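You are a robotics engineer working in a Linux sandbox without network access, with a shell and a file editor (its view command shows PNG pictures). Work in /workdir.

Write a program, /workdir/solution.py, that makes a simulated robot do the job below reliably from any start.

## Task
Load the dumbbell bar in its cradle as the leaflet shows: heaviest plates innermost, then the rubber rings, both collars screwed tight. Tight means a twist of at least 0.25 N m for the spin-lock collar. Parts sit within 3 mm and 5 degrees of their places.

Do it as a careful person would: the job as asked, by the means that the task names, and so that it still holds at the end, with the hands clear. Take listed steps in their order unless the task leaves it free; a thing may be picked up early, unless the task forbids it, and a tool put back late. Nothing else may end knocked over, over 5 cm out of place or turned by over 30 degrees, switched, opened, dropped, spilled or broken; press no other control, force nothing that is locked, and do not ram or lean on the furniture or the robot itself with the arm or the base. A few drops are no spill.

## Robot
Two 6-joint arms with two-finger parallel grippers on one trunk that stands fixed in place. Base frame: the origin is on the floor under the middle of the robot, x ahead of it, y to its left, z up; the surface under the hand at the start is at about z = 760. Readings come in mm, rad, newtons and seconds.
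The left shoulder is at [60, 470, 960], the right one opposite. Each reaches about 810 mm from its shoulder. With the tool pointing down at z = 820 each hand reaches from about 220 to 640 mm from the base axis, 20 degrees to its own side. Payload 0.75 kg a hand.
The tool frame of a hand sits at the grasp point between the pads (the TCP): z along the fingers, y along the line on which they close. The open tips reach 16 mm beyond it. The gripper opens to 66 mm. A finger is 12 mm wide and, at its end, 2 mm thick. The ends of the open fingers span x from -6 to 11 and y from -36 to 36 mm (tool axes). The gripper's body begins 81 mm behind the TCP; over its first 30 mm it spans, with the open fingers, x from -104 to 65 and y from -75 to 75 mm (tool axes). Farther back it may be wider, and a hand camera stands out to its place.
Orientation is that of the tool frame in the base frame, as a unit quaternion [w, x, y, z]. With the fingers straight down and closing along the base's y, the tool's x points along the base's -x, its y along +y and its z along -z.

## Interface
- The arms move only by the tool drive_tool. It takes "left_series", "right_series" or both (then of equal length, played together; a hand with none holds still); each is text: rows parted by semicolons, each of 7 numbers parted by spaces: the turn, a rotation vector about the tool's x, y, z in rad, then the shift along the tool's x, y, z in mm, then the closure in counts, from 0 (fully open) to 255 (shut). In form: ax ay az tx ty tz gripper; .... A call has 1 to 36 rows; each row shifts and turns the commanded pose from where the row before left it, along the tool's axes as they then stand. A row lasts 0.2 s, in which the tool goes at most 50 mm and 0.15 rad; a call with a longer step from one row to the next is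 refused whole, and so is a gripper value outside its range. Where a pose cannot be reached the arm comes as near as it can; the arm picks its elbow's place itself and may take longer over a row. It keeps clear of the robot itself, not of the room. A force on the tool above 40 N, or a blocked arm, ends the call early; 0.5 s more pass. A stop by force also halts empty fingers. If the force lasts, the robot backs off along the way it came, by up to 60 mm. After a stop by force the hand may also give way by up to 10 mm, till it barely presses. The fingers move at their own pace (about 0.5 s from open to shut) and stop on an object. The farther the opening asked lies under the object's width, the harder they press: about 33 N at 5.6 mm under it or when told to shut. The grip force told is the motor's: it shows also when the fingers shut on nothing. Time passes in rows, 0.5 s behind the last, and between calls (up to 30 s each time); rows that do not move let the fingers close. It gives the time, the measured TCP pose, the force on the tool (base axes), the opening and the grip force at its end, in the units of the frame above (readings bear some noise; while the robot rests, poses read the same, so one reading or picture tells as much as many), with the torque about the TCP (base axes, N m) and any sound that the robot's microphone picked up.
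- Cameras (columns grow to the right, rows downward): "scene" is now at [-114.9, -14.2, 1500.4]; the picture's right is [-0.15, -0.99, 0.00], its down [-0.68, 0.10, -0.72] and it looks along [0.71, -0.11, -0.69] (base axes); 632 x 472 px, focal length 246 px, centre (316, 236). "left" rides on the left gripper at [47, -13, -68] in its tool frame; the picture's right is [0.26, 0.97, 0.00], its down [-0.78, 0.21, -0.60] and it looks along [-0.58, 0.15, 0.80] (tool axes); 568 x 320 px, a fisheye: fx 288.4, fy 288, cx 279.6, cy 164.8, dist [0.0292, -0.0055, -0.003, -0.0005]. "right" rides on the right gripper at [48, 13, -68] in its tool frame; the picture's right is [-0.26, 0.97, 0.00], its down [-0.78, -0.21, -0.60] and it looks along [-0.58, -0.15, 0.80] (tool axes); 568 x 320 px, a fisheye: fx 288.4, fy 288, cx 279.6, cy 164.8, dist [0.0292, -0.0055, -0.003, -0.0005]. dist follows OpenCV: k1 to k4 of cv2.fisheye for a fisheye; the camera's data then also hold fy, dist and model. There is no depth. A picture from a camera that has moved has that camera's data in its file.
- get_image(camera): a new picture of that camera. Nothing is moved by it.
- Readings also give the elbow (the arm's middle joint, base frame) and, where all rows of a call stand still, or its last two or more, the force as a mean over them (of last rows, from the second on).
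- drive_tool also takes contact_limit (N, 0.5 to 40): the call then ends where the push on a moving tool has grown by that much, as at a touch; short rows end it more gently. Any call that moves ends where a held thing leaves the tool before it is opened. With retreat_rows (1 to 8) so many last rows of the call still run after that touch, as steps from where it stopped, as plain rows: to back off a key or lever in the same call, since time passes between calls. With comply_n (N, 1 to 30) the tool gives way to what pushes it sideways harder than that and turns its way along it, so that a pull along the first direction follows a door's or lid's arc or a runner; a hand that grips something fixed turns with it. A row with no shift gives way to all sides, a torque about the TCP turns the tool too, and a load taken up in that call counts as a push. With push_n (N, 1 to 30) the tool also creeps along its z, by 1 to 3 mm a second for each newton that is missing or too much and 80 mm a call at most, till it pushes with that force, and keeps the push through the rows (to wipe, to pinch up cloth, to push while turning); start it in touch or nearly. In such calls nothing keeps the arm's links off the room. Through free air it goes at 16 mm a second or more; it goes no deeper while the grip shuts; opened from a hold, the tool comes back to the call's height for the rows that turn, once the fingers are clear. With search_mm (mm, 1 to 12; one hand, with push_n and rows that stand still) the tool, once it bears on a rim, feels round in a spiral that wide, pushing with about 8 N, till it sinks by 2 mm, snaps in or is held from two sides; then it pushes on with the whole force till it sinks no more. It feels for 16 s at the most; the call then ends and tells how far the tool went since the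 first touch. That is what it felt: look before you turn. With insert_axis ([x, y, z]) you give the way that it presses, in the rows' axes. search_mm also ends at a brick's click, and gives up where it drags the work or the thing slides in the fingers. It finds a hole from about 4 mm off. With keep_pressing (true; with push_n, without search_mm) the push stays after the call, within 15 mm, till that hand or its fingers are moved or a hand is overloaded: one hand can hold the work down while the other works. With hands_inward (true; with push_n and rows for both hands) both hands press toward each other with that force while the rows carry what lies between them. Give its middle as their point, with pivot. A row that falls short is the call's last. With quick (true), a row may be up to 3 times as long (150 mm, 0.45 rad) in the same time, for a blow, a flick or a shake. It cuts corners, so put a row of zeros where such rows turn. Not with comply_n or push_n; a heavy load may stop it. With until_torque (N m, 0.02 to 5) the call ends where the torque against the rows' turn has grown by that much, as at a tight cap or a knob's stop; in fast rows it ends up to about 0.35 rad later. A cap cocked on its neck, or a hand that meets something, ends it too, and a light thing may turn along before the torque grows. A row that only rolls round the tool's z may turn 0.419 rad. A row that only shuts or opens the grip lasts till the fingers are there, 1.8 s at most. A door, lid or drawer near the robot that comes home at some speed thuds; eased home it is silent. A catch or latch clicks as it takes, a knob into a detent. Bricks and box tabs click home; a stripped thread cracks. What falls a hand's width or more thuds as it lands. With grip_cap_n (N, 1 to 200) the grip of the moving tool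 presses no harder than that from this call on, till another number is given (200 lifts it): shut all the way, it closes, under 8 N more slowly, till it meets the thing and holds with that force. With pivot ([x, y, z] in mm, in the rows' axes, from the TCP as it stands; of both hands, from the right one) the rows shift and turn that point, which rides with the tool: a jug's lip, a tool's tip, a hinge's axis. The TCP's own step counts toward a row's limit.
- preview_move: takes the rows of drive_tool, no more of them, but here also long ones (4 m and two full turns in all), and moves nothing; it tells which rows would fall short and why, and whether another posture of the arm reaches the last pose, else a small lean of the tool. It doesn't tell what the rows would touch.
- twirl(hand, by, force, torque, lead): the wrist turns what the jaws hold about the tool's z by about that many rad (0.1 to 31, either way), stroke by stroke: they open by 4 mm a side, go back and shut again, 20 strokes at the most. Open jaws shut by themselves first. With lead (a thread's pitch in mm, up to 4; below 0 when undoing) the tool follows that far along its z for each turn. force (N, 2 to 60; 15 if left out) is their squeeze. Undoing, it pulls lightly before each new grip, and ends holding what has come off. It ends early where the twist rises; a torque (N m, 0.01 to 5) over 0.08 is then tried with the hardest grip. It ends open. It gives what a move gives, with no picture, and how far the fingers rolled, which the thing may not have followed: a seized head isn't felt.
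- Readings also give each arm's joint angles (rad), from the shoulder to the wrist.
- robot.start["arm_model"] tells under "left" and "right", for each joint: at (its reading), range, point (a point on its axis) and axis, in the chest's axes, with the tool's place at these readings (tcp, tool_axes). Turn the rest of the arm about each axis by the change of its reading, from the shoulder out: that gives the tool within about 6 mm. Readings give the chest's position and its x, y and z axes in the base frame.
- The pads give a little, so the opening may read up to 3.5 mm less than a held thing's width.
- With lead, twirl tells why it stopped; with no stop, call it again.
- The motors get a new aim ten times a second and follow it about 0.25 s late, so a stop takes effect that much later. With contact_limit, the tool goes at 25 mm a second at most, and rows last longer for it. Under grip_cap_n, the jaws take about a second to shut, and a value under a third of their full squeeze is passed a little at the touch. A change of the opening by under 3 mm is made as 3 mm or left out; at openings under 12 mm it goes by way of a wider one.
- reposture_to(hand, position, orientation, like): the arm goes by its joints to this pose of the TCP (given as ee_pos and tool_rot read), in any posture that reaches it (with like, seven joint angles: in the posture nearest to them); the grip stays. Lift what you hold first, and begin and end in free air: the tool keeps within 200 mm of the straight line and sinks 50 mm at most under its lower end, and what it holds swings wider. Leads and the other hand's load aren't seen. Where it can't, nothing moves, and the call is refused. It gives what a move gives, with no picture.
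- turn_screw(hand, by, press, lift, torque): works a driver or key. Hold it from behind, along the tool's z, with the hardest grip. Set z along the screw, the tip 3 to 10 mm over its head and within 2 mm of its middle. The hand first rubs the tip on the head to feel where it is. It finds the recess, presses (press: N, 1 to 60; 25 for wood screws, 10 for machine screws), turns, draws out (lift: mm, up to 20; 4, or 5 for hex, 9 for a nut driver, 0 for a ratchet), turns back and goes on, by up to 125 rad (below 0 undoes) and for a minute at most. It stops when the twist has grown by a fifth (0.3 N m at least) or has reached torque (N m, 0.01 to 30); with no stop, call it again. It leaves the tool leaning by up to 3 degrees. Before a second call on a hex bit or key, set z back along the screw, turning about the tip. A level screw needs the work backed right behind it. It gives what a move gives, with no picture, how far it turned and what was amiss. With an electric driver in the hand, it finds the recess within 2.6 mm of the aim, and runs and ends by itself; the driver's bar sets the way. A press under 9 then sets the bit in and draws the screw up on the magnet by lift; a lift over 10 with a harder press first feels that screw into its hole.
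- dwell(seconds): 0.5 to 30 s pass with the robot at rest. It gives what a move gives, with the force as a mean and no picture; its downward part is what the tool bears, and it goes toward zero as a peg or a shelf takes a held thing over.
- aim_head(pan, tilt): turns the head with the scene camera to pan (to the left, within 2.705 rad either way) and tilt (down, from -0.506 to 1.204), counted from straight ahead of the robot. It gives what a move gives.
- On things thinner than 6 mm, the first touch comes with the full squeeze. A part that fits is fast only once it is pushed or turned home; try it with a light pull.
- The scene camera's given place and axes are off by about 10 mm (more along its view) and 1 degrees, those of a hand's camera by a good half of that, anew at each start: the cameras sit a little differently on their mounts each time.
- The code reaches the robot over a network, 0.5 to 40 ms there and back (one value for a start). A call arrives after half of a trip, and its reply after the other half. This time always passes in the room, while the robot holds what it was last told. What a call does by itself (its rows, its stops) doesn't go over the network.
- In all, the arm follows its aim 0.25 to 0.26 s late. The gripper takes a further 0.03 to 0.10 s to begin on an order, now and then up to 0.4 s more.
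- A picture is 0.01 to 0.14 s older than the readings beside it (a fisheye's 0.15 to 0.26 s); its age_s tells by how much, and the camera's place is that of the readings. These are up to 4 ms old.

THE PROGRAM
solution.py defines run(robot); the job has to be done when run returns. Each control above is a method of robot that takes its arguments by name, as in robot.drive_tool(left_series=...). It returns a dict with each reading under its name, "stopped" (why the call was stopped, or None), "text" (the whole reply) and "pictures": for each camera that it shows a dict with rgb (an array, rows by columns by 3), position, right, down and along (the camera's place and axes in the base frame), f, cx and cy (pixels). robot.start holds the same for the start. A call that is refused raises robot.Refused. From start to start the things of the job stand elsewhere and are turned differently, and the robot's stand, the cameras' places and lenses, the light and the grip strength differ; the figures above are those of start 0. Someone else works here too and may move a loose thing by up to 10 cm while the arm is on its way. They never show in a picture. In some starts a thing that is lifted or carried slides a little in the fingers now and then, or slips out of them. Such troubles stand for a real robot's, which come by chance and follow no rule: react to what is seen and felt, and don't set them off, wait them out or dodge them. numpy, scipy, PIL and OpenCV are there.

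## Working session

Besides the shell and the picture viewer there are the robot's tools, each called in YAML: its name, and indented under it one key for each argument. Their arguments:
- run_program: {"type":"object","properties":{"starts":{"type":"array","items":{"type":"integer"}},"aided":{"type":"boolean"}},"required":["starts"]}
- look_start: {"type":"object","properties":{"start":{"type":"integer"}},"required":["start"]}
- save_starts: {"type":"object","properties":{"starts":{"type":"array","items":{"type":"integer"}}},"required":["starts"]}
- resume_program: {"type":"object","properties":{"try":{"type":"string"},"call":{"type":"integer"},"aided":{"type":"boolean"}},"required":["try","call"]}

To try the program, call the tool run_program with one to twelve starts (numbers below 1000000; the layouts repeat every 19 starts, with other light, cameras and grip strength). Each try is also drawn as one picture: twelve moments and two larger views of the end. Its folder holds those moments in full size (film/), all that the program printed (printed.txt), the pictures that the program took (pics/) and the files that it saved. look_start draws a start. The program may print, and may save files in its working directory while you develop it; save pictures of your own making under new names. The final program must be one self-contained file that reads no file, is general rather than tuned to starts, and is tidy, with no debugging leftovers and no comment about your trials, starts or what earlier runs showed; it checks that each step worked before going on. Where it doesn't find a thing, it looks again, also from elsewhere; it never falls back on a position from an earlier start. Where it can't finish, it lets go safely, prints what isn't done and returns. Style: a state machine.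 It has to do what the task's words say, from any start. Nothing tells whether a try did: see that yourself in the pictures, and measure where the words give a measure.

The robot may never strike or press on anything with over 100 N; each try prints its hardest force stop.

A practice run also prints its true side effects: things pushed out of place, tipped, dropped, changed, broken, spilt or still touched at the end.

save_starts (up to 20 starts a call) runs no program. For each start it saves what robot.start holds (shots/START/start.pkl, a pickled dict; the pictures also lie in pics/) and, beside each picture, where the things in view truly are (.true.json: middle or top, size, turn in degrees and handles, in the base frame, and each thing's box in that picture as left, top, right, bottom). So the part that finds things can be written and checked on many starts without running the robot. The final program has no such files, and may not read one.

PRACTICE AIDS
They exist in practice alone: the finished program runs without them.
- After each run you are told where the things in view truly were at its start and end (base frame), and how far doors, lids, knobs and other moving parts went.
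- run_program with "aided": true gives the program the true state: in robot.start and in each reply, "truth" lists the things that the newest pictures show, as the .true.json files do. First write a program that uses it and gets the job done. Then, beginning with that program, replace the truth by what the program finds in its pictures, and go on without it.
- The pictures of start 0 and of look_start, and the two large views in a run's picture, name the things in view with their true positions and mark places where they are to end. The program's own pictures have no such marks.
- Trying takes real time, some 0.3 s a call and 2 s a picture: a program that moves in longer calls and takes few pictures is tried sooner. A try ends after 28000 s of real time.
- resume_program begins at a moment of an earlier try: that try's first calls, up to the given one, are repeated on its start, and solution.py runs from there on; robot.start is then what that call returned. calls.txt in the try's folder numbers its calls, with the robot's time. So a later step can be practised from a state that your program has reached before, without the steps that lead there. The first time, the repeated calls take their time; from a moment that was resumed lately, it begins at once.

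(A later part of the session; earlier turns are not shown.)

```bash
cd /workdir/dev; cat p4_job.py
```

```text
# ---------------------------------------------------------------- the job

FINGERTIPS = np.array([-1.8, 0.0, 16.0])    # the edge that leads when both fingers push
GAP = 4.0                 # between a part and the bar's tip before it is fed on
LOBE = np.pi / 3          # from one lobe of the collar to the next
STROKE = 2 * LOBE
SNUG, TIGHT = 0.2, 0.45   # N m as read, which includes about 0.1 N m of the wrist's own friction
TRIES = 6                 # troubles borne in one step


class Job:
    """The state machine. Each state is a method that returns the name of the next one."""

    def __init__(self, robot):
        self.cell = Cell(robot)
        self.eyes = Eyes(self.cell)
        arms = Arm(self.cell, "left"), Arm(self.cell, "right")
        self.ends = [End(arm, side, Alignment(arm)) for arm, side in zip(arms, (1, -1))]
        self.steps = [(end, kind) for kind in ORDER for end in self.ends] + [(self.ends[0], COLLAR)]
        self.end, self.kind = self.steps[0]
        self.held = None      # the part in the hand, in the tool frame
        self.slot = None      # the joints at which it was taken
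        self.line = None      # where its middle is fed from, and the tool's axes for that
        self.troubles, self.trouble = 0, None
        self.state = "wake"

    def advance(self):
        try:
            return getattr(self, self.state)()
        except (Trouble, np.linalg.LinAlgError, cv2.error) as trouble:
            self.troubles, self.trouble = self.troubles + 1, trouble
            print(f"Trouble in {self.state}: {trouble}")
            return "recover" if self.troubles <= TRIES else "give_up"

    @property
    def arm(self):
        return self.end.arm

    @property
    def part(self):
        """The step's part as last seen in its holder."""
        if self.kind not in self.end.waiting:
            raise Trouble(f"the {self.arm.name} holder has not been found")
        return self.end.waiting[self.kind]

    # -- moves that several states share

    def pitch_for(self, places, axis, spot, best=36):
        """The side grip, with the pitch nearest to `best`, in which the arm reaches these places with ease."""
        tools = [side_grip(axis, pitch) for pitch in sorted(range(5, 55, 5), key=lambda degrees: abs(degrees - best))]
        return min(tools, key=lambda tool: max(self.arm.strain(place, tool, spot) for place in places))

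    @staticmethod
    def rise(arm):
        """Take an empty hand up above all the things."""
        at = arm.pose()[0]
        missing = TABLE + 200 - at[2]
        if missing > 10:
            arm.shift((UP + 0.4 * unit(across(arm.chain.points[0] - at, UP))) * missing)

    def park(self, end):
        arm, place, tool = end.arm, np.array([300.0, end.side * 400.0, TABLE + 300]), side_grip(LEFT, 0)
        try:
            self.rise(arm)
            arm.move(place, tool, pace=38)
        except OutOfReach:
            arm.follow([arm.solve(place, tool, arm.chain.zero)])

    def slide(self, spot, tool, origin, direction, length, force, most):
        """Push from origin till `length` is covered or `most` newtons move nothing; gives the way covered."""
        arm, step = self.arm, 3.0
        covered = (arm.pose(spot)[0] - origin) @ direction
        for _ in range(50):
            if covered > length - 0.5 or force > most:
                break
            step = min(step, length - covered, max(length - covered - 2.0, 1.0))
            arm.press(origin + direction * (covered + step), tool, spot, direction * max(force, 0.01))
            before, covered = covered, (arm.pose(spot)[0] - origin) @ direction
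            gain = covered - before
            if gain < max(0.8, 0.5 * step):
                force += max(1.0, 0.35 * force)
            elif gain > step + 2.0:
                force = max(force - 1.0, 0.0)
            step = float(np.clip(gain * 1.5, 0.5, 7.0))
        return covered

    def feel_in(self, origin, tool):
        """Rub the held part round on the bar's tip till it sinks on; gives the origin of the line on which it did."""
        arm, inward = self.arm, -self.end.outward
        ahead = np.cross(inward, UP)
        arm.press(origin + inward * (GAP + 1.0), tool, arm.spot, inward * 0.01)
        for count in range(22):
            radius, angle = 1.05 * np.sqrt(max(count - 1, 0)), 2.4 * count
            line = origin + radius * (ahead * np.cos(angle) + UP * np.sin(angle))
            covered = (arm.pose(arm.spot)[0] - origin) @ inward
            arm.press(line + inward * (covered + 1.5), tool, arm.spot, inward * (1.5 if count < 2 else 2.7 + count / 9))
            way = arm.pose(arm.spot)[0] - origin
            if way @ inward > GAP + 5.5:
                return origin + across(way, inward)
        raise Trouble(f"the {self.kind.name} does not go onto the bar")

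    def check_hold(self):
        """Feel and see how the part sits in the fingers; gives the picture."""
        if not self.gripping():
            raise Trouble(f"the {self.kind.name} has left the fingers")
        view = self.eyes.look(self.arm)
        self.held = self.eyes.fit_held(view, self.held)
        self.arm.spot = self.held.centre
        return view

    def gripping(self):
        low, high = (44, 57) if self.kind is COLLAR else (self.kind.thickness - 3.5, self.kind.thickness + 3)
        return low < self.arm.width < high

    def holding(self):
        return self.held is not None and self.gripping()

    def over_slot(self):
        return norm((self.arm.pose()[0] - self.arm.chain.forward(self.slot)[0])[:2]) < 25

    def back_off(self):
        """Draw the held part off the bar, if it is on it or at its tip."""
        arm, end = self.arm, self.end
        at = arm.pose(arm.spot)[0]
        missing = BAR_HALF + self.kind.thickness / 2 + 30 - end.distance(at)
        if missing > 0 and norm(across(at - end.tip, end.outward)) < 40:
            arm.shift(end.outward * missing, pace=8)

    def set_down(self):
        at, tool = self.arm.pose(self.arm.spot)
        self.slide(self.arm.spot, tool, at, -UP, at[2] - TABLE, 1.0, 8.0)
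        self.let_go()

    def withdraw(self):
        """Take the hand, which carries nothing, away from the things."""
        arm = self.arm
        if arm.pose()[0][2] < TABLE + 185:
            self.let_go()
        arm.weight, arm.spot, self.held = 0.0, ORIGIN, None
        self.park(self.end)

    def let_go(self):
        """Open the fingers and draw them back the way they came."""
        arm, kind = self.arm, self.kind
        arm.weight, arm.spot, self.held = 0.0, ORIGIN, None
        arm.relax()
        arm.jaws(66 if kind is COLLAR else max(kind.thickness + 8, arm.width))
        arm.shift(-arm.pose()[1][:, 2] * (kind.radius + 25), pace=15)

    def see_bar(self, spread, slack, cradle=False):
        """Look at the bar's end with an empty hand, and check that its outermost part is on it."""
        end = self.end
        fit = self.eyes.fit_bar(self.eyes.look(self.arm), end, spread, slack, cradle)
        if end.loaded and fit.support(end.outermost.look) < 0.28:
            raise Trouble(f"the {end.outermost.name} does not show on the bar")

    # -- states: finding the way about

    def wake(self):
        for end in self.ends:
            end.arm.anchor()
            self.park(end)
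            self.eyes.calibrate(end.arm)
        return "survey"

    def survey(self):
        pan, tilt = ((0.0, 0.8), (0.0, 0.65), (0.3, 0.8), (-0.3, 0.8), (0.0, 1.0))[self.troubles % 5]
        self.cell.call("aim_head", pan=pan, tilt=tilt)
        self.eyes.survey(self.ends)
        return "sight_bar"

    def sight_bar(self):
        arm, end = self.arm, self.end
        arm.jaws(66, wait=False)
        tools = [fork_grip(end.outward, lean + 5 * (self.troubles % 3)) for lean in (10, 20, 30)]
        poses = [(end.point(BAR_HALF + 30) - tool[:, 2] * 110, tool) for tool in tools]
        arm.move(*min(poses, key=lambda pose: arm.strain(*pose)), pace=38)
        self.see_bar(np.maximum(end.alignment.doubt(), 7.0), 3.0, cradle=True)
        if end.outermost is COLLAR:
            return "take_collar"
        return "push" if end.loaded and (self.kind in end.loaded or end.slack > end.outermost.play + 3) else "find"

    def find(self):
        arm, end, kind = self.arm, self.end, self.kind
        arm.jaws(66, wait=False)
        for along in (0, 70, -70):
            centre = self.part.centre + end.row * along
            height = TABLE + 200 - centre[2]
            if kind is COLLAR:
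                arm.move(centre + UP * height + end.row * 80, fork_grip(end.row, 15), pace=38)
            else:
                axis = rotation(UP * -end.side * np.radians(25 + 10 * (self.troubles % 2))) @ end.row * end.side
                place = centre + height * (UP - 0.65 * np.cross(axis, UP))
                arm.move(place, self.pitch_for([place], axis, ORIGIN, best=10), pace=38)
            found = self.eyes.find(end, self.part)
            if found:
                end.note_found(found)
                return "grasp"
        raise Trouble(f"the {arm.name} {kind.name} is not to be seen")

    # -- states: fetching a part

    def grasp(self):
        arm, end, kind = self.arm, self.end, self.kind
        spot = np.array(kind.spot, float)
        if kind is COLLAR:
            hover, near, spreads = spot + [5, 0, 70], spot + [3, 0, 8], (8.0, 4.5)
            tool = fork_grip(self.part.normal, 30)
        else:
            hover, near, spreads = np.array([-5.0, end.side * 18.0, kind.radius + 50]), spot + [0, 0, 5], (8.0, 2.0)
            tool = self.pitch_for([self.part.centre], self.part.normal * end.side, spot)
            arm.jaws(kind.thickness + 28, wait=False)
        if kind is RING:    # seen edge on it tells little of its depth, so that is taken from the plate before it
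            end.waiting[kind], spreads = end.like_last(self.part), ((2.0, 7.0, 2.0), (0.8, 2.0, 0.8))
        normal = tool.T @ self.part.normal
        arm.move(self.part.centre, tool, hover)
        end.waiting[kind] = self.eyes.refine(end, self.part, spreads[0], 0.04)
        tool = turn_onto(tool @ normal, self.part.normal) @ tool
        if kind is not COLLAR:
            arm.move(self.part.centre, tool, np.array([spot[0] - 8, 0, kind.radius + 28]), pace=15)
        arm.move(self.part.centre, tool, near, pace=12)
        end.waiting[kind] = self.eyes.refine(end, self.part, spreads[1], 0.015)
        arm.move(self.part.centre, tool, spot, pace=8, within=1.2)
        arm.jaws(0)
        if not self.gripping():
            raise Trouble(f"the fingers missed the {kind.name}")
        self.held, self.slot = Part(kind, spot, normal), arm.q
        return "lift"

    def lift(self):
        arm = self.arm
        arm.weight, arm.spot = self.kind.mass * 9.81, self.held.centre
        tcp, tool = arm.pose()
        arm.shift(UP * 25, pace=8)
        try:
            self.check_hold()
        finally:
            self.end.foot = tcp + tool @ self.held.centre - UP * self.kind.radius
        if not self.held.well_held():
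            raise Trouble(f"the {self.kind.name} has slid in the fingers")
        return "carry"

    def carry(self):
        arm, end, kind = self.arm, self.end, self.kind
        goal = end.point(BAR_HALF + kind.thickness / 2 + 40)
        if kind is COLLAR:
            tool = fork_grip(end.outward, 30)
        else:
            tool = self.pitch_for([goal, end.point(BAR_HALF - 25)], end.outward * end.side, arm.spot)
        self.travel(goal + UP * (8, -2, -10)[self.troubles % 3], tool)
        self.line = goal, tool
        return "aim"

    def travel(self, goal, tool):
        """Carry the held part over the holder's rail and the bar's tip, and lower it to a place."""
        arm = self.arm
        at = arm.pose(arm.spot)[0]
        if norm((goal - at)[:2]) > 60:
            height = HOLDER_FLOOR + self.kind.radius + 98
            for place, axes in ((at, None), (goal, tool)):
                arm.move(across(place, UP) + UP * height, axes, arm.spot, pace=22)
        arm.move(goal, tool, arm.spot, pace=18)

    # -- states: putting it on the bar

    def aim(self):
        arm, end, kind = self.arm, self.end, self.kind
        first = 4.0 + end.alignment.doubt()
        for gap, spread, above in ((20.0, first, 1.5), (GAP, 4.0, 0.0), (GAP, (2.2, 0.8, 2.2), 0.0)):
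            self.eyes.fit_bar(self.check_hold(), end, spread, 1.0)
            tool = turn_onto(self.line[1] @ self.held.normal, end.outward) @ self.line[1]
            origin = end.point(BAR_HALF + gap + kind.thickness / 2)
            self.line = origin, tool
            if norm(origin - arm.pose(arm.spot)[0]) > 1.0:
                arm.move(origin + UP * above, tool, arm.spot, pace=8, within=None if above else 1.0)
        return "thread"

    def thread(self):
        arm, end, kind = self.arm, self.end, self.kind
        origin, tool = self.line
        start = BAR_HALF + kind.thickness / 2 + GAP
        length = start - min(kind.home + kind.short + max(end.slack, 0) * (kind is not COLLAR), BAR_HALF - 7)
        while arm.chain.inverse(origin - end.outward * (length + 10), tool, arm.q, arm.spot) is None and length > 20:
            length -= 3
        covered = self.slide(arm.spot, tool, self.feel_in(origin, tool), -end.outward, length, 1.0, 6.0)
        arm.relax()
        if start - covered > BAR_HALF - 4.5 or not self.gripping():
            raise Trouble(f"the {kind.name} does not go far enough onto the bar")
        end.loaded[kind], end.roll = start - covered, 0.0
        self.let_go()
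        if kind is COLLAR:
            return "sight_bar"
        arm.shift(UP * 40 + end.outward * 50)
        return "push"

    def push(self):
        """Push the outermost part home with both fingertips astride the bar."""
        arm, end = self.arm, self.end
        kind, tool = end.outermost, fork_grip(end.outward, 45)
        arm.jaws(min(50, 1.6 * kind.radius), wait=False)
        arm.move(end.point(BAR_HALF + 45) + UP * 70, tool, FINGERTIPS)
        extra, reached = 0.0, False
        for attempt in range(5):
            arm.move(end.point(BAR_HALF + 25) + UP * 15, tool, FINGERTIPS, pace=20)
            self.see_bar(2.4 if attempt else 5.0, 3.0)
            left = end.slack - kind.play
            if left < 1.0 + 0.4 * attempt:
                break
            if attempt == 4:
                raise Trouble(f"the {kind.name} stays {end.slack:.0f} mm from its place")
            extra = min(extra + 0.8 * left * reached, 7.0)      # the fingers end that much short of where they seem
            length = 5 + left + extra
            origin = end.point(end.loaded[kind] + kind.thickness / 2 + 5) + UP * 4
            arm.move(origin, tool, FINGERTIPS, pace=10, within=2)
            most = 3 + 0.35 * end.loose_weight + 2 * attempt
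            covered = self.slide(FINGERTIPS, tool, origin, -end.outward, length, 1.5, most)
            reached = covered > length - 1.0
            end.loaded[kind] -= max(covered - 5 - extra, 0)
            end.close_up()
        arm.shift(UP * 95 + end.outward * 20)
        return "step_done" if self.kind in end.loaded else "find"

    # -- states: screwing a collar

    def take_collar(self):
        arm, end = self.arm, self.end
        arm.move(end.point(BAR_HALF + 65) + UP * 100, fork_grip(end.outward, 45))
        arm.move(end.point(BAR_HALF + 42) + UP * 50, fork_grip(end.outward, 68), pace=15)
        self.see_bar(6.0, 1.5)
        arm.move(end.point(BAR_HALF + 29) + UP * 3, fork_grip(end.outward, 90), pace=10, within=2)
        self.see_bar(4.0, 1.5)
        arm.move(end.point(end.loaded[COLLAR] + 28), fork_grip(end.outward, 90), pace=8, within=1.5)
        self.see_bar(2.4, 1.0)
        return "screw"

    def screw(self):
        """Turn the collar till two grips in a row find it tight.

        While the other end is open, the collar is only started on its thread, lest a jolt shake that end's load off.
        """
        end, tight = self.end, False
        alone = any(COLLAR not in other.loaded for other in self.ends)
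        for stroke in range(30):
            if stroke % 3 == 0:
                self.face_collar()
                self.see_bar(1.5, 1.0)
                if alone and end.slack < 8.0:
                    return "leave_collar"
            was_tight, tight = tight, self.turn_collar(gently=tight) >= TIGHT
            if was_tight and tight:
                self.see_bar(1.5, 1.0)
                if end.slack > 2.0:
                    raise Trouble(f"the collar is stiff {end.slack:.0f} mm from its place")
                return "leave_collar"
        raise Trouble("the collar does not come tight")

    def face_collar(self):
        """Put the open fingers round the collar, in line with its lobes; gives the turn that the wrist has left."""
        end = self.end
        used = (end.roll + 0.15) % LOBE - 0.15
        tool = fork_grip(end.outward, 90) @ rotation([0, 0, used - STROKE * (end.side > 0)])
        self.arm.move(end.point(end.loaded[COLLAR] + 11), tool, pace=8, within=1.0)
        return STROKE - used

    def turn_collar(self, gently):
        """One stroke, ended early once the collar is tight; gives the last twist."""
        arm, end = self.arm, self.end
        stroke = self.face_collar()
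        arm.jaws(0)
        if not self.gripping():
            raise Trouble("the fingers missed the collar")
        q, angle, twist = arm.q, 0.0, 0.0
        while angle < stroke - 0.05 and twist < TIGHT:
            angle = min(angle + (0.1 if gently or twist > SNUG else LOBE / 3), stroke)
            twist = arm.roll(q, angle, -end.outward * 2.5)
        level, upward = square_axes(end.outward)
        jaws = arm.pose()[1][:, 1]
        end.roll = np.arctan2(jaws @ upward, jaws @ level)
        end.loaded[COLLAR] = max(end.loaded[COLLAR] - THREAD_PITCH * angle / (2 * np.pi), COLLAR.home)
        end.close_up()
        arm.relax()
        arm.jaws(66)
        return twist

    def leave_collar(self):
        arm, end = self.arm, self.end
        arm.shift(end.outward * (BAR_HALF + 27 - end.distance(arm.pose()[0])), pace=12)
        arm.move(end.point(BAR_HALF + 42) + UP * 50, fork_grip(end.outward, 68), pace=15)
        arm.move(end.point(BAR_HALF + 65) + UP * 110, fork_grip(end.outward, 45))
        return "step_done"

    # -- states: ending a step, well or not

    def step_done(self):
        self.park(self.end)
        self.steps.pop(0)
        self.troubles = 0
        if not self.steps:
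            print("Done: the bar is loaded and both collars are tight.")
            return None
        self.end, self.kind = self.steps[0]
        return "sight_bar"

    def recover(self):
        if self.holding():
            self.back_off()
            return "put_back" if self.over_slot() or self.troubles % 3 == 0 else "carry"
        self.withdraw()
        self.arm.anchor()
        return "survey" if len(self.eyes.mounts) == len(self.ends) else "wake"

    def put_back(self):
        """Stand the held part in its slot again."""
        arm = self.arm
        centre, tool, _ = arm.chain.forward(self.slot, np.array(self.kind.spot, float))
        if not self.over_slot():
            self.travel(centre + UP * 50, tool)
        for aside in (0, 2, -2, 4, -4):
            height = (arm.pose(arm.spot)[0] - centre)[2]
            origin = centre + self.end.row * aside + UP * height
            if self.slide(arm.spot, tool, origin, -UP, height + 2, 1.0, 8.0) > height - 4:
                break
        self.let_go()
        self.rise(arm)
        return "sight_bar"

    def give_up(self):
        """Let go safely: a held part goes back into its slot, or else down onto what is under it."""
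        for action in (self.back_off, self.put_back, self.set_down):
            with suppress(Trouble):
                if self.holding():
                    action()
        with suppress(Trouble):
            self.withdraw()
        print(f"Stopped, as {self.trouble}. Not done: "
              + ", ".join(dict.fromkeys(f"{end.arm.name} {kind.name}" for end, kind in self.steps)))
        return None


def run(robot):
    job = Job(robot)
    while job.state:
        job.state = job.advance()
```

```bash
cd /workdir/dev; cat p3a_fit.py p3b_looks.py
```

```text
# ---------------------------------------------------------------- fitting outlines to pictures

HUES = {"red": (357, 10, 0.45), "blue": (222, 18, 0.4), "yellow": (46, 7, 0.7), "green": (128, 30, 0.35)}
SAMPLE = 0.5              # pixels between the samples along an outline's normal


def ramp(values, low, high):
    return np.clip((values - low) / (high - low), 0, 1)


class View:
    """A picture with its camera."""

    def __init__(self, picture):
        self.rgb = np.asarray(picture["rgb"], np.float32)
        self.origin = np.array(picture["position"], float)
        self.axes = Rotation.from_matrix([picture[key] for key in ("right", "down", "along")]).as_matrix()
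        self.focal = np.array([picture["f"], picture.get("fy", picture["f"])])
        self.centre = np.array([picture["cx"], picture["cy"]]) - 0.5
        self.lens = np.array(picture["dist"], float) if picture.get("model") == "fisheye" else None
        self.blocked = np.zeros(self.rgb.shape[:2], np.uint8)
        hue, saturation, value = cv2.split(cv2.cvtColor(cv2.GaussianBlur(self.rgb, (0, 0), 0.7), cv2.COLOR_RGB2HSV))
        value /= np.percentile(value, 85)
        wooden = (np.abs(hue - 35) < 15) & (saturation > 0.12) & (value > 0.6)
        wood = np.median(saturation[wooden]) if wooden.any() else 0.35
        paleness = np.where(np.abs(hue - 35) < 30, ramp(-saturation / wood, -0.7, -0.4), ramp(-saturation, -0.4, -0.3))
        self.likeness = {"black": ramp(-value, -0.5, -0.25) * ramp(-saturation * value, -0.14, -0.07),
                         "chrome": (paleness * ramp(value, 0.2, 0.35)).astype(np.float32)}
        for colour, (middle, width, least) in HUES.items():
            self.likeness[colour] = (ramp(-np.abs((hue - middle + 180) % 360 - 180), -1.6 * width, -width)
                                     * ramp(saturation, least - 0.15, least) * ramp(saturation * value, 0.03, 0.08))

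    def project(self, points):
        local = (points - self.origin) @ self.axes.T
        if self.lens is None:
            return self.centre + self.focal * local[..., :2] / np.maximum(local[..., 2:], 1.0)
        radius = np.linalg.norm(local[..., :2], axis=-1, keepdims=True) + 1e-9
        angle = np.arctan2(radius, local[..., 2:])
        bent = angle * np.polyval([*self.lens[::-1], 1.0], np.minimum(angle, 1.4) ** 2)
        return self.centre + self.focal * local[..., :2] * bent / radius

    def ray(self, pixel):
        flat = (pixel - self.centre) / self.focal
        if self.lens is None:
            return unit([*flat, 1.0]) @ self.axes
        angle = norm(flat) / np.polyval([*self.lens[::-1], 1.0], norm(flat) ** 2)
        return np.r_[flat / (norm(flat) + 1e-9) * np.sin(angle), np.cos(angle)] @ self.axes

    def patches(self, look, height, size):
        """Where things at that height stand, if they are the patches of that look that are about `size` across."""
        mask = ((self.likeness[look] > 0.25) & (self.blocked == 0)).astype(np.uint8)
        mask = cv2.morphologyEx(mask, cv2.MORPH_CLOSE, np.ones((5, 5), np.uint8))
        _, _, boxes, middles = cv2.connectedComponentsWithStats(mask)
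        places = []
        for box, middle in zip(boxes[1:], middles[1:]):
            ray = self.ray(middle)
            distance = (height - self.origin[2]) / min(ray[2], -0.1)
            if 0.45 < max(box[2:4]) * distance / self.focal[0] / size < 1.7:
                places.append(self.origin + ray * distance)
        return places

    def block(self, shapes):
        """Leave out the part of the picture that these shapes cover."""
        for shape in shapes:
            self.blocked |= shape.cover(self, self.project(shape.points(shape.outline(self))))

    def shows(self, pixels):
        within = ((pixels >= 2) & (pixels < np.array(self.rgb.shape[1::-1]) - 3)).all(axis=-1)
        return within & (self.sample(self.blocked, pixels.reshape(len(pixels), -1, 2)) == 0).reshape(within.shape)

    @staticmethod
    def sample(image, pixels):
        return cv2.remap(image, pixels.astype(np.float32), None, cv2.INTER_LINEAR, borderMode=cv2.BORDER_REPLICATE)


@dataclass
class Solid:
    """A convex solid, given by its corners. It hides what is listed after it, but for a window."""
    corners: np.ndarray
    look: str = None          # a colour, "metal" or "thread"; None if its outline is not to be fitted
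    window: np.ndarray = None
    half = 0.0

    def outline(self, view):
        """Its outline as blends of neighbouring corners, evenly spaced in the picture."""
        rays = self.corners - view.origin
        rays /= np.linalg.norm(rays, axis=1, keepdims=True)
        flat = rays @ turn_onto(UP, unit(rays.mean(axis=0)))
        flat = (flat[:, :2] / np.maximum(flat[:, 2:], 0.05)).astype(np.float32)
        hull = cv2.convexHull(flat, returnPoints=False)[:, 0]
        after = np.roll(hull, -1)
        ends = np.r_[0, np.cumsum(np.linalg.norm(rays[hull] - rays[after], axis=1))] * view.focal[0]
        marks = np.linspace(0, ends[-1], max(int(ends[-1] / 4), 32), endpoint=False)
        index = np.searchsorted(ends, marks, side="right") - 1
        return hull[index], after[index], ((marks - ends[index]) / np.diff(ends)[index])[:, None]

    def points(self, outline):
        first, second, share = outline
        return self.corners[first] * (1 - share) + self.corners[second] * share

    def cover(self, view, pixels):
        mask = np.zeros(view.rgb.shape[:2], np.uint8)
        cv2.fillPoly(mask, [np.clip(pixels, -2000, 2000).round().astype(np.int32)], 255)
        if self.window is not None:
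            cv2.fillPoly(mask, [view.project(self.window).round().astype(np.int32)], 0)
        return cv2.dilate(mask, np.ones((5, 5), np.uint8))


@dataclass
class Curve:
    """A line on a surface: any "metal" edge, or the middle of a bright "rib" that reaches `half` to either side."""
    corners: np.ndarray
    look: str = "metal"
    half: np.ndarray = 0.0

    def outline(self, view):
        return slice(None)

    def points(self, outline):
        return self.corners

    def cover(self, view, pixels):
        return np.uint8(0)


def evidence_along(view, look, pixels, normals, offsets, half):
    """For each outline pixel and each offset along its outward normal: how well the picture fits there, 0 to 1."""
    spots = pixels[:, None] + normals[:, None] * offsets[:, None]
    tangents = normals[:, None, ::-1] * [1, -1]

    def strips(places):
        sides = np.linspace(-8, 8, 11) if look == "thread" else (-1.5, 0, 1.5)
        return np.log(np.array([view.sample(view.rgb, places + tangents * side) for side in sides]) + 25)

    def gradient(places):
        return gaussian_filter1d(strips(places).mean(axis=0), 0.8 / SAMPLE, axis=1, order=1) / SAMPLE

    if look == "rib":
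        rise, fall = (np.maximum(side * gradient(spots - side * (normals * half)[:, None]), 0) for side in (1, -1))
        slope = np.sqrt((rise * fall).sum(axis=2))
    else:
        slope = np.linalg.norm(gradient(spots), axis=2)
    crest = slope * np.exp(-30 * (1 - slope / (maximum_filter1d(slope, 5, axis=1) + 1e-6)))
    evidence = crest / (crest + 0.08) * ramp(slope, 0.01, 0.03) * view.shows(spots)
    if look in ("metal", "chrome", "rib"):
        evidence *= slope / (maximum_filter1d(slope, 17, axis=1) + 1e-6)
    if look == "thread":
        inside = ramp(np.abs(np.diff(strips(spots).mean(axis=3), axis=0)).mean(axis=0), 0.02, 0.06)
    elif look in view.likeness:
        inside = view.sample(view.likeness[look], spots)
    else:
        return evidence
    drop = correlate1d(inside, np.r_[np.ones(6), np.zeros(7), -np.ones(6)] / 6, axis=1, mode="nearest")
    if look == "chrome":
        return evidence * (0.35 + 0.65 * ramp(drop, 0.05, 0.5))
    return evidence * (0.2 + 0.8 * ramp(drop, 0.05, 0.5)) * ramp(drop, -0.4, -0.1)


def trace(view, build, values, spread, reach):
    """For each visible outline pixel: how far it moves per unit of each spread, its evidence, and its look."""
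    if DEBUG is not None: DEBUG.clear()
    nudged = [build(values + 0.01 * row) for row in np.diag(spread)]
    offsets = np.arange(-reach, reach + SAMPLE / 2, SAMPLE)
    hidden = np.zeros(view.rgb.shape[:2], np.uint8)
    slopes, evidence, looks = [np.zeros((0, len(values)))], [np.zeros((0, len(offsets)))], []
    for number, shape in enumerate(build(values)):
        outline = shape.outline(view)
        pixels = view.project(shape.points(outline))
        seen = view.shows(pixels) & (view.sample(hidden, pixels[None])[0] == 0)
        if shape.look and seen.any():
            normals = np.gradient(pixels, axis=0)[:, ::-1] * [1, -1]
            normals /= np.linalg.norm(normals, axis=1, keepdims=True) + 1e-9
            moved = np.array([view.project(other[number].points(outline)) - pixels for other in nudged])
            slopes.append((moved * normals).sum(axis=2).T[seen] * 100)
            half = np.linalg.norm(view.project(shape.points(outline) + shape.half) - pixels, axis=1, keepdims=True)
            evidence.append(evidence_along(view, shape.look, pixels[seen], normals[seen], offsets, half[seen]))
            looks += [shape.look] * seen.sum()
            if DEBUG is not None: DEBUG.append(pixels[seen])
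        hidden |= shape.cover(view, pixels)
    return np.vstack(slopes), np.vstack(evidence), np.array(looks)


@dataclass
class Fit:
    values: np.ndarray
    merit: float = -np.inf
    hits: np.ndarray = None   # per visible outline pixel: whether the picture bears it out
    looks: np.ndarray = None

    def support(self, *looks):
        """The share of the visible outline (of these looks) that the picture bears out."""
        hits = self.hits[np.isin(self.looks, looks)] if looks else self.hits
        return hits.sum() / (len(hits) + 3)


def improve(view, build, spread, values, reach, blurs):
    """Scatter a swarm of guesses round the values, rank them and pull them onto the nearest edges, at each blur."""
    slopes, evidence, looks = trace(view, build, values, spread, reach)
    if len(looks) < 12:
        return Fit(values, -np.inf, np.zeros(len(looks), bool), looks)
    state, identity, dice = values / spread, np.eye(len(spread)), np.random.default_rng(0)
    rows, offsets = np.arange(len(looks)), np.arange(evidence.shape[1]) * SAMPLE - reach

    def look_up(table, steps):
        columns = np.rint((steps @ slopes.T + reach) / SAMPLE).astype(np.int32)
        return table[rows, np.clip(columns, 0, len(offsets) - 1)]

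    def merit(mass, steps):
        votes = look_up(np.log1p(mass / 0.03) - 0.8, steps)
        return 0.25 * votes.sum(axis=1) - 0.5 * ((state + steps) ** 2).sum(axis=1)

    steps = np.zeros((1, len(spread)))
    for blur in blurs:
        mass, moment = (gaussian_filter1d(table, blur / SAMPLE, axis=1, mode="constant") * blur
                        for table in (evidence, evidence * offsets))
        fineness = np.linalg.cholesky(identity + slopes.T @ slopes / len(looks) / (2.2 * blur) ** 2)
        scatter = dice.standard_normal((700, len(spread))) @ np.linalg.inv(fineness)
        guesses = steps[dice.integers(len(steps), size=len(scatter))] + scatter
        steps = np.vstack([steps, guesses[np.argsort(-merit(mass, guesses))[:40]]])
        for _ in range(4):
            near = look_up(mass, steps)
            weights = near / (near + 0.03) * 0.25 / blur ** 2
            stiffness = (weights[:, None, :] * slopes.T) @ slopes + identity
            pull = (weights * look_up(moment, steps) / (near + 1e-6)) @ slopes - state
            steps = np.linalg.solve(stiffness, pull[..., None])[..., 0]
        steps = steps[np.argsort(-merit(mass, steps))]
        steps = steps[np.sort(np.unique(np.rint(steps @ fineness * 2), axis=0, return_index=True)[1])[:10]]
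    return Fit((state + steps[0]) * spread, merit(mass, steps)[0], look_up(mass, steps)[0] > 0.04, looks)


def fit_outlines(view, build, spread):
    """The values, each within about its spread of zero, at which the shapes build(values) best fit the picture.

    The first three values shift the shapes; starts are tried all over the part of the picture that they span.
    """
    spread = np.asarray(spread, float)
    middles = [view.project(build(values)[0].corners.mean(axis=0)) for values in (0 * spread, *np.diag(spread)[:3] / 10)]
    per_pixel = np.linalg.pinv((np.array(middles[1:]) - middles[0]) * 10)
    grid = np.array([(column + row / 2, 0.87 * row) for column in range(-5, 6) for row in range(-4, 5)]) * 26
    shifts = sorted(grid @ per_pixel, key=norm)[:37]
    starts = [np.r_[shift, np.zeros(len(spread) - 3)] * spread for shift in shifts if norm(shift) < 2.3]
    fits = sorted((improve(view, build, spread, start, 28, (4.5, 3, 2, 1.3)) for start in starts),
                  key=lambda fit: -fit.merit)
    fits = [improve(view, build, spread, fit.values, 12, (2, 1.3, 0.9)) for fit in fits[:6]]
    return improve(view, build, spread, max(fits, key=lambda fit: fit.merit).values, 6, (1.0, 0.8))

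# ---------------------------------------------------------------- how the things look

RIB_PITCH = 6.34          # of the rings that stand for the thread
ROUND = np.linspace(0, 2 * np.pi, 48, endpoint=False)


def square_axes(axis):
    """A level direction and an upward one, both square to the axis."""
    level = unit(np.cross(axis, UP))
    return level, np.cross(level, axis)


def circle(centre, axis, radius, angles=ROUND):
    level, upward = square_axes(axis)
    return centre + (radius * np.cos(angles))[:, None] * level + (radius * np.sin(angles))[:, None] * upward


def drum(centre, axis, radius, thickness, bevel=1.2):
    half = thickness / 2
    profile = ((-half, radius - bevel), (bevel - half, radius), (half - bevel, radius), (half, radius - bevel))
    return np.vstack([circle(centre + axis * along, axis, size) for along, size in profile])


def displaced(centre, axis, values):
    """A centre and an axis after a shift (first three values) and a tilt (next two)."""
    level, upward = square_axes(axis)
    return centre + values[:3], unit(axis + values[3] * level + values[4] * upward)


def facing(view, centre, axis, radius):
    """The angle round an axis that faces the camera, and how far to either side a cylinder's mantle shows."""
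    level, upward = square_axes(axis)
    toward = view.origin - centre
    return np.arctan2(toward @ upward, toward @ level), np.arccos(min(radius / norm(across(toward, axis)), 1))


FINGER_END = ((16, (-1.8, 7.8), (0, 2)), (-25, (-17, 15.6), (4.3, 21.4)))
FINGER_ROOT = ((-14, (-13, 14), (2.5, 17)), (-30, (-20, 19), (3, 36)), (-60, (-25, 22), (3, 48)))


def finger_corners(sections, width):
    """The corners of both fingers in the tool frame, from their spans in x and y at some z."""
    return [np.array([(x, side * (width / 2 + y), z) for z, xs, ys in sections for x in xs for y in ys])
            for side in (1, -1)]


def part_shapes(view, kind, centre, axis, roll=0.0):
    """The shapes of a part; its axis points away from the bar's middle."""
    if kind is not COLLAR:
        toward = unit(view.origin - centre) @ axis
        face, edges = centre + axis * np.sign(toward) * kind.thickness / 2, "metal"
        if kind is RING and abs(toward) < 0.35:
            edges = None
        nearest, sweep = facing(view, centre, axis, kind.radius)
        rim = circle(face, axis, kind.radius - 1.2, nearest + np.linspace(-sweep, sweep, 30))
        return [Curve(circle(face, axis, HOLE, ROUND[::2]), edges), Curve(rim, edges if sweep > 0.5 else None),
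                Solid(drum(centre, axis, kind.radius, kind.thickness), kind.look)]
    angles = np.linspace(0, 2 * np.pi, 84, endpoint=False)
    star = circle(centre, axis, 25.3 - 2.35 * np.cos(6 * (angles - roll)), angles)
    sides = np.cross(axis, np.roll(star, -1, axis=0) - np.roll(star, 1, axis=0))
    rays = view.origin - star
    shown = (sides * rays).sum(axis=1) / np.linalg.norm(sides, axis=1) / np.linalg.norm(rays, axis=1)
    star = star + axis * (3.0 - 4.6 * np.tanh(8 * shown))[:, None]
    near, far = (circle(centre + axis * along, axis, 13.0) for along in (10, -10))
    return [Curve(near, kind.look), Curve(star, kind.look), Solid(star, window=near), Curve(far), Solid(star, window=far)]


def tip_shapes(view, tip, axis, free, girth):
    """The shapes of the bare length `free` at the bar's tip."""
    front, sweep = facing(view, tip, axis, BAR_RADIUS)
    end_on = unit(view.origin - tip) @ axis
    face = front + np.linspace(-1, 1, 36) * (1.5 + 1.55 * ramp(end_on, 0, 0.1))
    shapes = [Curve(circle(tip, axis, 10.5, face)),
              Curve(circle(tip, axis, 5.8, ROUND[::2]), "metal" if end_on > 0.4 else None),
              Curve(circle(tip - axis * 2, axis, BAR_RADIUS), "metal" if end_on > 0.8 else None)]
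    for depth in RIB_PITCH * np.arange(1, 11):
        rib = circle(tip - axis * depth, axis, BAR_RADIUS, front + np.linspace(-0.7, 0.7, 11) * sweep)
        shapes.append(Curve(rib, "rib" if depth < free - 2 and end_on < 0.8 else None, axis * 1.45))
    for side in (1, -1):
        flank = circle(tip, axis, 12.0 + girth, np.array([front + side * sweep]))
        flank = flank - axis * np.linspace(free - 4, 4, 30)[::side, None]
        shapes.append(Curve(flank, "thread" if free > 15 and end_on < 0.8 else None))
    return shapes + [Solid(drum(tip - axis * free / 2, axis, BAR_RADIUS, free))]


def bar_shapes(view, tip, axis, loaded, girth=0.0, roll=0.0):
    """The shapes of one end of the bar with its load (kind -> distance), as seen from beyond its tip."""
    def at(distance):
        return tip + axis * (distance - BAR_HALF)

    covered = max([FLANGE] + [distance + kind.thickness / 2 for kind, distance in loaded.items()])
    shapes = tip_shapes(view, tip, axis, max(BAR_HALF - covered, 3.0), girth)
    for kind, distance in reversed(loaded.items()):
        if kind is COLLAR:
            bore, star, cover, _, _ = part_shapes(view, kind, at(distance), axis, roll)
            shapes = [bore, star] + shapes + [Solid(cover.corners)]
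        else:
            shapes += part_shapes(view, kind, at(distance) - UP * 0.8, axis)
    return shapes + [Solid(drum(at(FLANGE - 4), axis, 21.5, 8.0), "metal")]


def cradle_shapes(view, middle, axis):
    """The shapes of the cradle under a bar with that middle, nearest first."""
    frame = np.array([axis, *square_axes(axis)])

    def block(along, width, height):
        corners = np.array([(a, w, h) for a in along for w in (-width, width) for h in height])
        return Solid(middle + corners @ frame, "black")

    toward = np.sign((view.origin - middle) @ axis)
    posts = [block((side * 55, side * 66), 24.5, (-73, 14)) for side in (toward, -toward)]
    return [Solid(drum(middle, axis, 14.0, 2 * FLANGE)), *posts, block((-66, 66), 80, (-90, -73))]
```

```bash
cd /workdir/dev; cat p3c_eyes.py zz_dev.py
```

```text
# ---------------------------------------------------------------- finding the things

SURE = 0.62               # with less support for a fit, a wider search is tried as well


class HandView(View):
    """A hand camera's picture, placed by where the camera really sits on the hand."""

    def __init__(self, picture, pose, mount, width):
        super().__init__(picture)
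        self.tcp, self.tool = pose
        self.origin, self.axes = self.tcp + self.tool @ mount[0], mount[1] @ self.tool.T
        self.fingers = [Solid(self.tcp + corners @ self.tool.T)
                        for sections in (FINGER_END, FINGER_ROOT) for corners in finger_corners(sections, width)]


def fit_part(view, part, spread, tilt):
    """The part as the picture shows it near its presumed pose, and the picture's support for that."""
    def build(values):
        return part_shapes(view, part.kind, *displaced(part.centre, part.normal, values), values[5])

    fit = fit_outlines(view, build, [*np.broadcast_to(spread, 3), *np.broadcast_to(tilt, 2), 0.06])
    return Part(part.kind, *displaced(part.centre, part.normal, fit.values)), fit.support(part.kind.look)


def fit_mount(view, width, depth):
    """By how much the fingers seem shifted and turned to a camera that sits about `depth` off along its view."""
    guess = np.r_[view.axes[2] * depth, ORIGIN]

    def build(values):
        shift, turn = (guess + values).reshape(2, 3)
        return [Solid((corners - view.origin) @ rotation(turn).T + view.origin + shift, "black")
                for corners in finger_corners(FINGER_END, width)]

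    fit = fit_outlines(view, build, [4, 4, 4, 0.006, 0.006, 0.006])
    fit.values += guess
    return fit


def search_part(view, end, part, reach):
    """The part of that kind that stands upright in this end's holder within `reach` of where it was, or None."""
    kind = part.kind
    places = [place for place in view.patches(kind.look, HOLDER_FLOOR + kind.radius, 2 * kind.radius)
              if norm((place - part.centre)[:2]) < reach and end.distance(place) > 0 and not end.bears(place)]
    places.sort(key=lambda place: norm(place - part.centre))
    if kind is COLLAR:
        places = [part.centre] + [place + part.normal * 8 for place in places]
    fits = [fit_part(view, Part(kind, place, part.normal), (11, 11, 6), (0.08, 0.03)) for place in places[:5]]
    found, support = max(fits, key=lambda fit: fit[1], default=(None, 0.0))
    return found if support > max(kind.support, 0.46) else None


class Eyes:
    """Keeps what is known of the things up to date from pictures; raises Trouble where it cannot see them."""

    def __init__(self, cell):
        self.cell, self.mounts = cell, {}

    def calibrate(self, arm):
        """Find where a hand's camera really sits, from the outlines of the fingers."""
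        errors = []
        for opening in (30, 48, 66):
            arm.jaws(opening)
            view, (tcp, tool, _) = View(self.cell.picture(arm.name)), arm.nominal.forward(arm.q)
            view.origin, view.axes = origin, axes = tool.T @ (view.origin - tcp), view.axes @ tool
            fit = max((fit_mount(view, arm.width, depth) for depth in range(-27, 28, 9)), key=lambda fit: fit.merit)
            if fit.support() > 0.52:
                errors.append(fit.values)
        if not errors:
            raise Trouble(f"the {arm.name} camera does not show the fingers")
        shift, turn = np.median(errors, axis=0).reshape(2, 3)
        self.mounts[arm.name] = origin - shift @ rotation(turn), axes @ rotation(turn)

    def look(self, arm):
        view = HandView(self.cell.picture(arm.name), arm.pose(), self.mounts[arm.name], arm.width)
        view.block(view.fingers)
        return view

    def survey(self, ends):
        """Place the bar and the plates roughly, by the head's camera."""
        view = View(self.cell.picture("scene"))
        best, middle, axis = 0.35, None, None
        for place in view.patches("black", TABLE + 25, 180):
            place[2] = BAR_HEIGHT
            fit = fit_outlines(view, lambda values: cradle_shapes(view, *displaced(place, LEFT, values)),
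                               [15, 15, 4, 0.1, 0.01])
            if fit.support() > best:
                best, (middle, axis) = fit.support(), displaced(place, LEFT, fit.values)
        if middle is None:
            raise Trouble("the head's camera does not show the cradle")
        for end in ends:
            outward = unit(across(axis, UP)) * end.side
            end.tip = across(middle, UP) + UP * BAR_HEIGHT + outward * BAR_HALF
            end.alignment.restart(end.tip, outward)
            plates = [search_part(view, end, Part(kind, end.point(BAR_HALF + 100), end.outward), 400)
                      for kind in PLATES if kind not in end.loaded]
            end.note_row([plate for plate in plates if plate])

    def find(self, end, part):
        """Look for a part in its holder from afar; gives None if it does not show."""
        return search_part(self.look(end.arm), end, part, 190)

    def refine(self, end, part, spread, tilt):
        """Look at a part in its holder from near by."""
        view = self.look(end.arm)
        found, support = fit_part(view, part, spread, tilt)
        if support < SURE:
            other, better = fit_part(view, part, np.multiply(spread, 2.5), 1.5 * tilt)
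            found, support = (other, better) if better > support + 0.05 else (found, support)
        if support < part.kind.support:
            raise Trouble(f"the {end.arm.name} {part.kind.name} is no longer where it was")
        return found

    @staticmethod
    def fit_held(view, held):
        """Fit a held part, given and found in the tool frame; it may have slid down in the fingers."""
        kind, fingers, down = held.kind, view.blocked, unit(view.tool.T @ -UP * [1, 0, 1])
        view.blocked = np.zeros_like(fingers) if kind in PLATES else fingers
        ways, tilt = np.array([down, LEFT, np.cross(down, LEFT)]), 0.05 if kind is COLLAR else 0.012
        spread = [*((5.0, 0.3, 1.0) if kind is RING else (3.0, 0.6, 3.0)), tilt, tilt, 0.06]
        best, found = 0.42, None
        for slid in (0, 8, 16, 24, 32):
            def pose(values):
                return displaced(view.tcp + view.tool @ (held.centre + down * slid + values[:3] @ ways),
                                 view.tool @ held.normal, np.r_[ORIGIN, values[3:]])

            fit = fit_outlines(view, lambda values: part_shapes(view, kind, *pose(values), values[5]), spread)
            if fit.support() > best:
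                best, found = fit.support() + 0.06, Part(kind, *pose(fit.values))
            if best > 0.85:
                break
        view.blocked = fingers
        if found is None:
            raise Trouble(f"the {kind.name} is not to be seen in the hand")
        view.block(part_shapes(view, kind, found.centre, found.normal)[2:])
        return Part(kind, view.tool.T @ (found.centre - view.tcp), view.tool.T @ found.normal)

    @staticmethod
    def fit_bar(view, end, spread, slack, cradle=False):
        """Fit one end of the bar; each gap in its load may have changed by about `slack`."""
        def pose(values):
            distances = np.array(list(end.loaded.values())) + np.cumsum(values[7:])
            return *displaced(end.tip, end.outward, values), dict(zip(end.loaded, distances))

        def attempt(shift, roll):
            def build(values):
                tip, axis, loaded = pose(values)
                shapes = bar_shapes(view, tip, axis, loaded, values[5], roll + values[6])
                return shapes + (cradle_shapes(view, tip - axis * BAR_HALF, axis) if cradle else [])

            tilt = min(0.005 * shift.max(), 0.1)
            fit = fit_outlines(view, build, [*shift, tilt, tilt, 0.3, 0.1, *[slack] * len(end.loaded)])
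            fit.values[6] += roll
            return fit

        spread = np.broadcast_to(spread, 3)
        fit = attempt(spread, end.roll)
        if fit.support() < SURE:
            wide = attempt(2.3 * spread, end.roll)
            fit, spread = (wide, 2.3 * spread) if wide.support() > SURE else (fit, spread)
        if COLLAR in end.loaded and fit.support(COLLAR.look) < 0.55:
            fit = max(fit, *(attempt(spread, end.roll + turn) for turn in (-0.35, 0.35)), key=lambda one: one.merit)
        if fit.support() < 0.5:
            raise Trouble(f"the {end.arm.name} end of the bar is not where it was")
        tip, axis, end.loaded = pose(fit.values)
        end.tip, end.roll = end.alignment.sight(tip, axis), fit.values[6]
        return fit

# ================================================================ dev only
import pickle, io, time, traceback
np.set_printoptions(precision=1, suppress=True, linewidth=220)
_OUT = open('out.txt', 'w')
def log(*a):
    _OUT.write(' '.join(str(x) for x in a) + '\n'); _OUT.flush()
class Tap:
    def __init__(s, robot, n=0):
        s.r = robot; s.start = robot.start; s.Refused = robot.Refused; s.n = n; s.log = []; s.tag = ''
        s.truth = robot.start.get('truth'); s.last = robot.start
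    def __getattr__(s, name):
        f = getattr(s.r, name)
        def g(**k):
            s.n += 1
            rep = f(**k)
            if name == 'get_image' and k['camera'] != 'scene': POSES[s.n] = JOB.ends[k['camera'] == 'right'].arm.pose()
            if 'truth' in rep: s.truth = rep['truth']
            if 'left_ee_pos' in rep: s.last = rep
            e = {a: b for a, b in rep.items() if a != 'pictures'}
            if name == 'get_image':
                e['pic'] = {a: b for a, b in rep['pictures'][k['camera']].items() if a != 'rgb'}; e['read'] = {a: b for a, b in s.last.items() if a not in ('pictures', 'truth', 'text')}
            s.log.append(dict(n=s.n, name=name, args=k, tag=s.tag, rep=e))
            if rep.get('stopped'): log('!! stopped', s.n, rep['stopped'])
            for l in rep.get('text', '').split('\n'):
                if 'sound' in l.lower() or 'heard' in l.lower(): log('!! sound', s.n, l)
            return rep
        return g
def brief(job):
    T = job.cell.robot.truth
    if not T or job.end is None or job.end.tip is None: return ''
    k = job.kind; name = {RING: 'rubber ring', COLLAR: 'spin-lock collar'}.get(k, 'change plate'); p = job.arm.pose()[0]
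    c = [t for t in T if t['name'] == name and abs(t['size'][0] - 2 * k.radius) < 2]
    out = ''
    if c:
        t = min(c, key=lambda t: norm(t['centre'] - p)); out += f"| part {[int(v) for v in t['centre']]} y{t['yaw']:.0f} t{t['tilt']}"
    for nm in ('dumbbell bar', 'loading cradle', 'plate holder'):
        c = [t for t in T if t['name'] == nm]
        if c:
            t = min(c, key=lambda t: norm(t['centre'] - p)); out += f" {nm.split()[1]} {[int(v) for v in t['centre']]} y{t['yaw']:.0f} t{t['tilt']}"
    return out
DEBUG = None
POSES = {}
FITS = []
_fo = fit_outlines
def fit_outlines(view, build, spread):
    f = _fo(view, build, spread); FITS.append(f); return f
def sup(f): return f'{f.support():.2f}/{len(f.hits)} ' + ' '.join(f'{l[:3]}{f.support(l):.2f}' for l in sorted(set(f.looks)))
def tpart(kind, p):
    T = JOB.cell.robot.truth or []; name = {RING: 'rubber ring', COLLAR: 'spin-lock collar'}.get(kind, 'change plate')
    c = [np.array(t['centre']) for t in T if t['name'] == name and abs(t['size'][0] - 2 * kind.radius) < 2]
    return min(c, key=lambda c: norm(c - p)) if c else np.full(3, np.nan)
def tbar(end):
    b = [t for t in JOB.cell.robot.truth or [] if t['name'] == 'dumbbell bar']
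    if not b: return np.full(3, np.nan), np.full(3, np.nan)
    a = np.radians(b[0]['yaw']); u = np.array([np.cos(a), np.sin(a), 0]); u *= np.sign(u[1]) * end.side
    return np.array(b[0]['centre']), u
VIS = []
def _light(x):
    import copy
    if isinstance(x, End): return ('End', {k: copy.deepcopy({kk.look: (_light(vv)) for kk, vv in v.items()} if isinstance(v, dict) else v) for k, v in [*vars(x).items(), ('outward', x.outward)] if k not in ('arm', 'alignment')})
    if isinstance(x, Part): return ('Part', x.kind.look, x.centre.copy(), x.normal.copy())
    if isinstance(x, Fit): return ('Fit', x.values, x.support(), {l: x.support(l) for l in set(x.looks)})
    return None if isinstance(x, (Eyes, View)) else x
def wrap(cls, name, after, static=False):
    f = getattr(cls, name)
    def g(*a, **k):
        FITS.clear(); r = None; t = time.process_time()
        rec = None
        if cls is Eyes and name in ('find', 'refine', 'fit_held', 'fit_bar'):
            rec = dict(name=name, args=[_light(x) for x in a], kw=k, tag=JOB.cell.robot.tag); VIS.append(rec)
        try: r = f(*a, **k); return r
        finally:
            if rec: rec.update(n=JOB.cell.robot.n, out=_light(r), after=[_light(x) for x in a], cpu=time.process_time() - t)
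            try: after(r, *a)
            except Exception: log(traceback.format_exc())
    setattr(cls, name, staticmethod(g) if static else g)
def _part(nm): return lambda r, s, end, part, *a: log(f'   {nm} #{JOB.cell.robot.n}', 'NONE' if r is None else f'moved {r.centre - part.centre} err {r.centre - tpart(r.kind, r.centre)} n {r.normal * 57}', '|', ' ; '.join(sup(f) for f in FITS))
wrap(Eyes, 'find', _part('find')); wrap(Eyes, 'refine', _part('refine'))
wrap(Eyes, 'fit_held', lambda r, view, held: log(f'   held #{JOB.cell.robot.n} w={JOB.arm.width}', 'NONE' if r is None else f'{r.centre} n {(r.normal - held.normal) * 57} err {view.tcp + view.tool @ r.centre - tpart(r.kind, view.tcp)}', '|', ' ; '.join(sup(f) for f in FITS)), True)
def _bar(r, view, end, *a):
    B, u = tbar(end); f = FITS[-1]
    log(f'   bar #{JOB.cell.robot.n} {"NONE " if r is None else ""}moved {f.values[:3]} err {end.tip - B - u * BAR_HALF} ax {end.outward * 57} dq {(end.arm.nominal.zero - end.arm.chain.zero) * 57} slack', np.array([d - k.home for k, d in end.loaded.items()]), 'true', np.array([(tpart(k, end.point(d)) - B) @ u - k.home for k, d in end.loaded.items()]), '|', sup(f))
wrap(Eyes, 'fit_bar', _bar, True)
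wrap(Eyes, 'survey', lambda r, s, ends: log('   survey', [(e.tip, e.outward * 57, {k.look: p.centre for k, p in e.waiting.items()}) for e in ends if e.tip is not None]))
wrap(Eyes, 'calibrate', lambda r, s, arm: log('   calib', [(f.values[:3], sup(f)) for f in [max(FITS[i:i + 7], key=lambda f: f.merit) for i in range(0, len(FITS), 7)]]))
wrap(Arm, 'press', lambda r, s, place, tool, spot, force: log(f'      press #{JOB.cell.robot.n} f={norm(force):.1f} d={JOB.end.distance(s.pose(spot)[0]):.1f} miss={s.pose(spot)[0] - place}', brief(JOB)))
wrap(Arm, 'roll', lambda r, s, q, angle, force: (r is None or r > 0.17 or angle > 2.09) and log(f'      roll #{JOB.cell.robot.n} {angle * 57.3:.0f} w={s.width} twist={r if r is None else round(r, 2)} lag={(s.aim - s.q)[5] * 1000:.0f} F={s.reading("ft_force")}', brief(JOB)))
class _P(pickle.Pickler):
    def persistent_id(s, o):
        if isinstance(o, type) and globals().get(o.__name__) is o: return ('cls', o.__name__)
        if isinstance(o, Tap): return ('tap',)
        if isinstance(o, Kind): return ('kind', ORDER.index(o))
def _dump(o):
    b = io.BytesIO(); _P(b).dump(o); return b.getvalue()
def _load(b, tap):
    class U(pickle.Unpickler):
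        def persistent_load(s, i): return globals()[i[1]] if i[0] == 'cls' else tap if i[0] == 'tap' else ORDER[i[1]]
    return U(io.BytesIO(b)).load()
RESUME = None
def run(robot):
    global JOB
    tap = Tap(robot); snaps = {}; t0 = time.time()
    if RESUME:
        tap.n = RESUME[1]
        job = _load(pickle.load(open(f'/workdir/runs/{RESUME[0]}/snaps.pkl', 'rb'))[RESUME[1]], tap)
        if 'left_ee_pos' in robot.start: job.cell.reply = robot.start
        tap.last = job.cell.reply
        if len(RESUME) > 2: job.state = RESUME[2]
    else: job = Job(tap)
    JOB = job
    try:
        while job.state:
            job.cell.reply = {k: v for k, v in job.cell.reply.items() if k != 'pictures'}
            snaps.setdefault(tap.n, _dump(job))
            log(f'== call {tap.n} t={job.cell.reply["time_s"]:.0f} real={time.time() - t0:.0f} {job.state}', job.end and job.end.arm.name, job.kind and job.kind.name)
            tap.tag = f'{job.state} {job.kind.name}'; job.state = job.advance()
            if job.state in ('recover', 'give_up'): log('!! TROUBLE', job.trouble, brief(job))
    except Exception:
        log(traceback.format_exc()); print('EXC', traceback.format_exc().splitlines()[-1])
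    finally:
        log(f'== end call {tap.n} real={time.time() - t0:.0f}')
        pickle.dump(POSES, open('poses.pkl', 'wb')); pickle.dump(VIS, open('vis.pkl', 'wb')); pickle.dump(tap.log, open('log.pkl', 'wb')); pickle.dump(job.eyes.mounts, open('mounts.pkl', 'wb')); pickle.dump(snaps, open('snaps.pkl', 'wb'))
```

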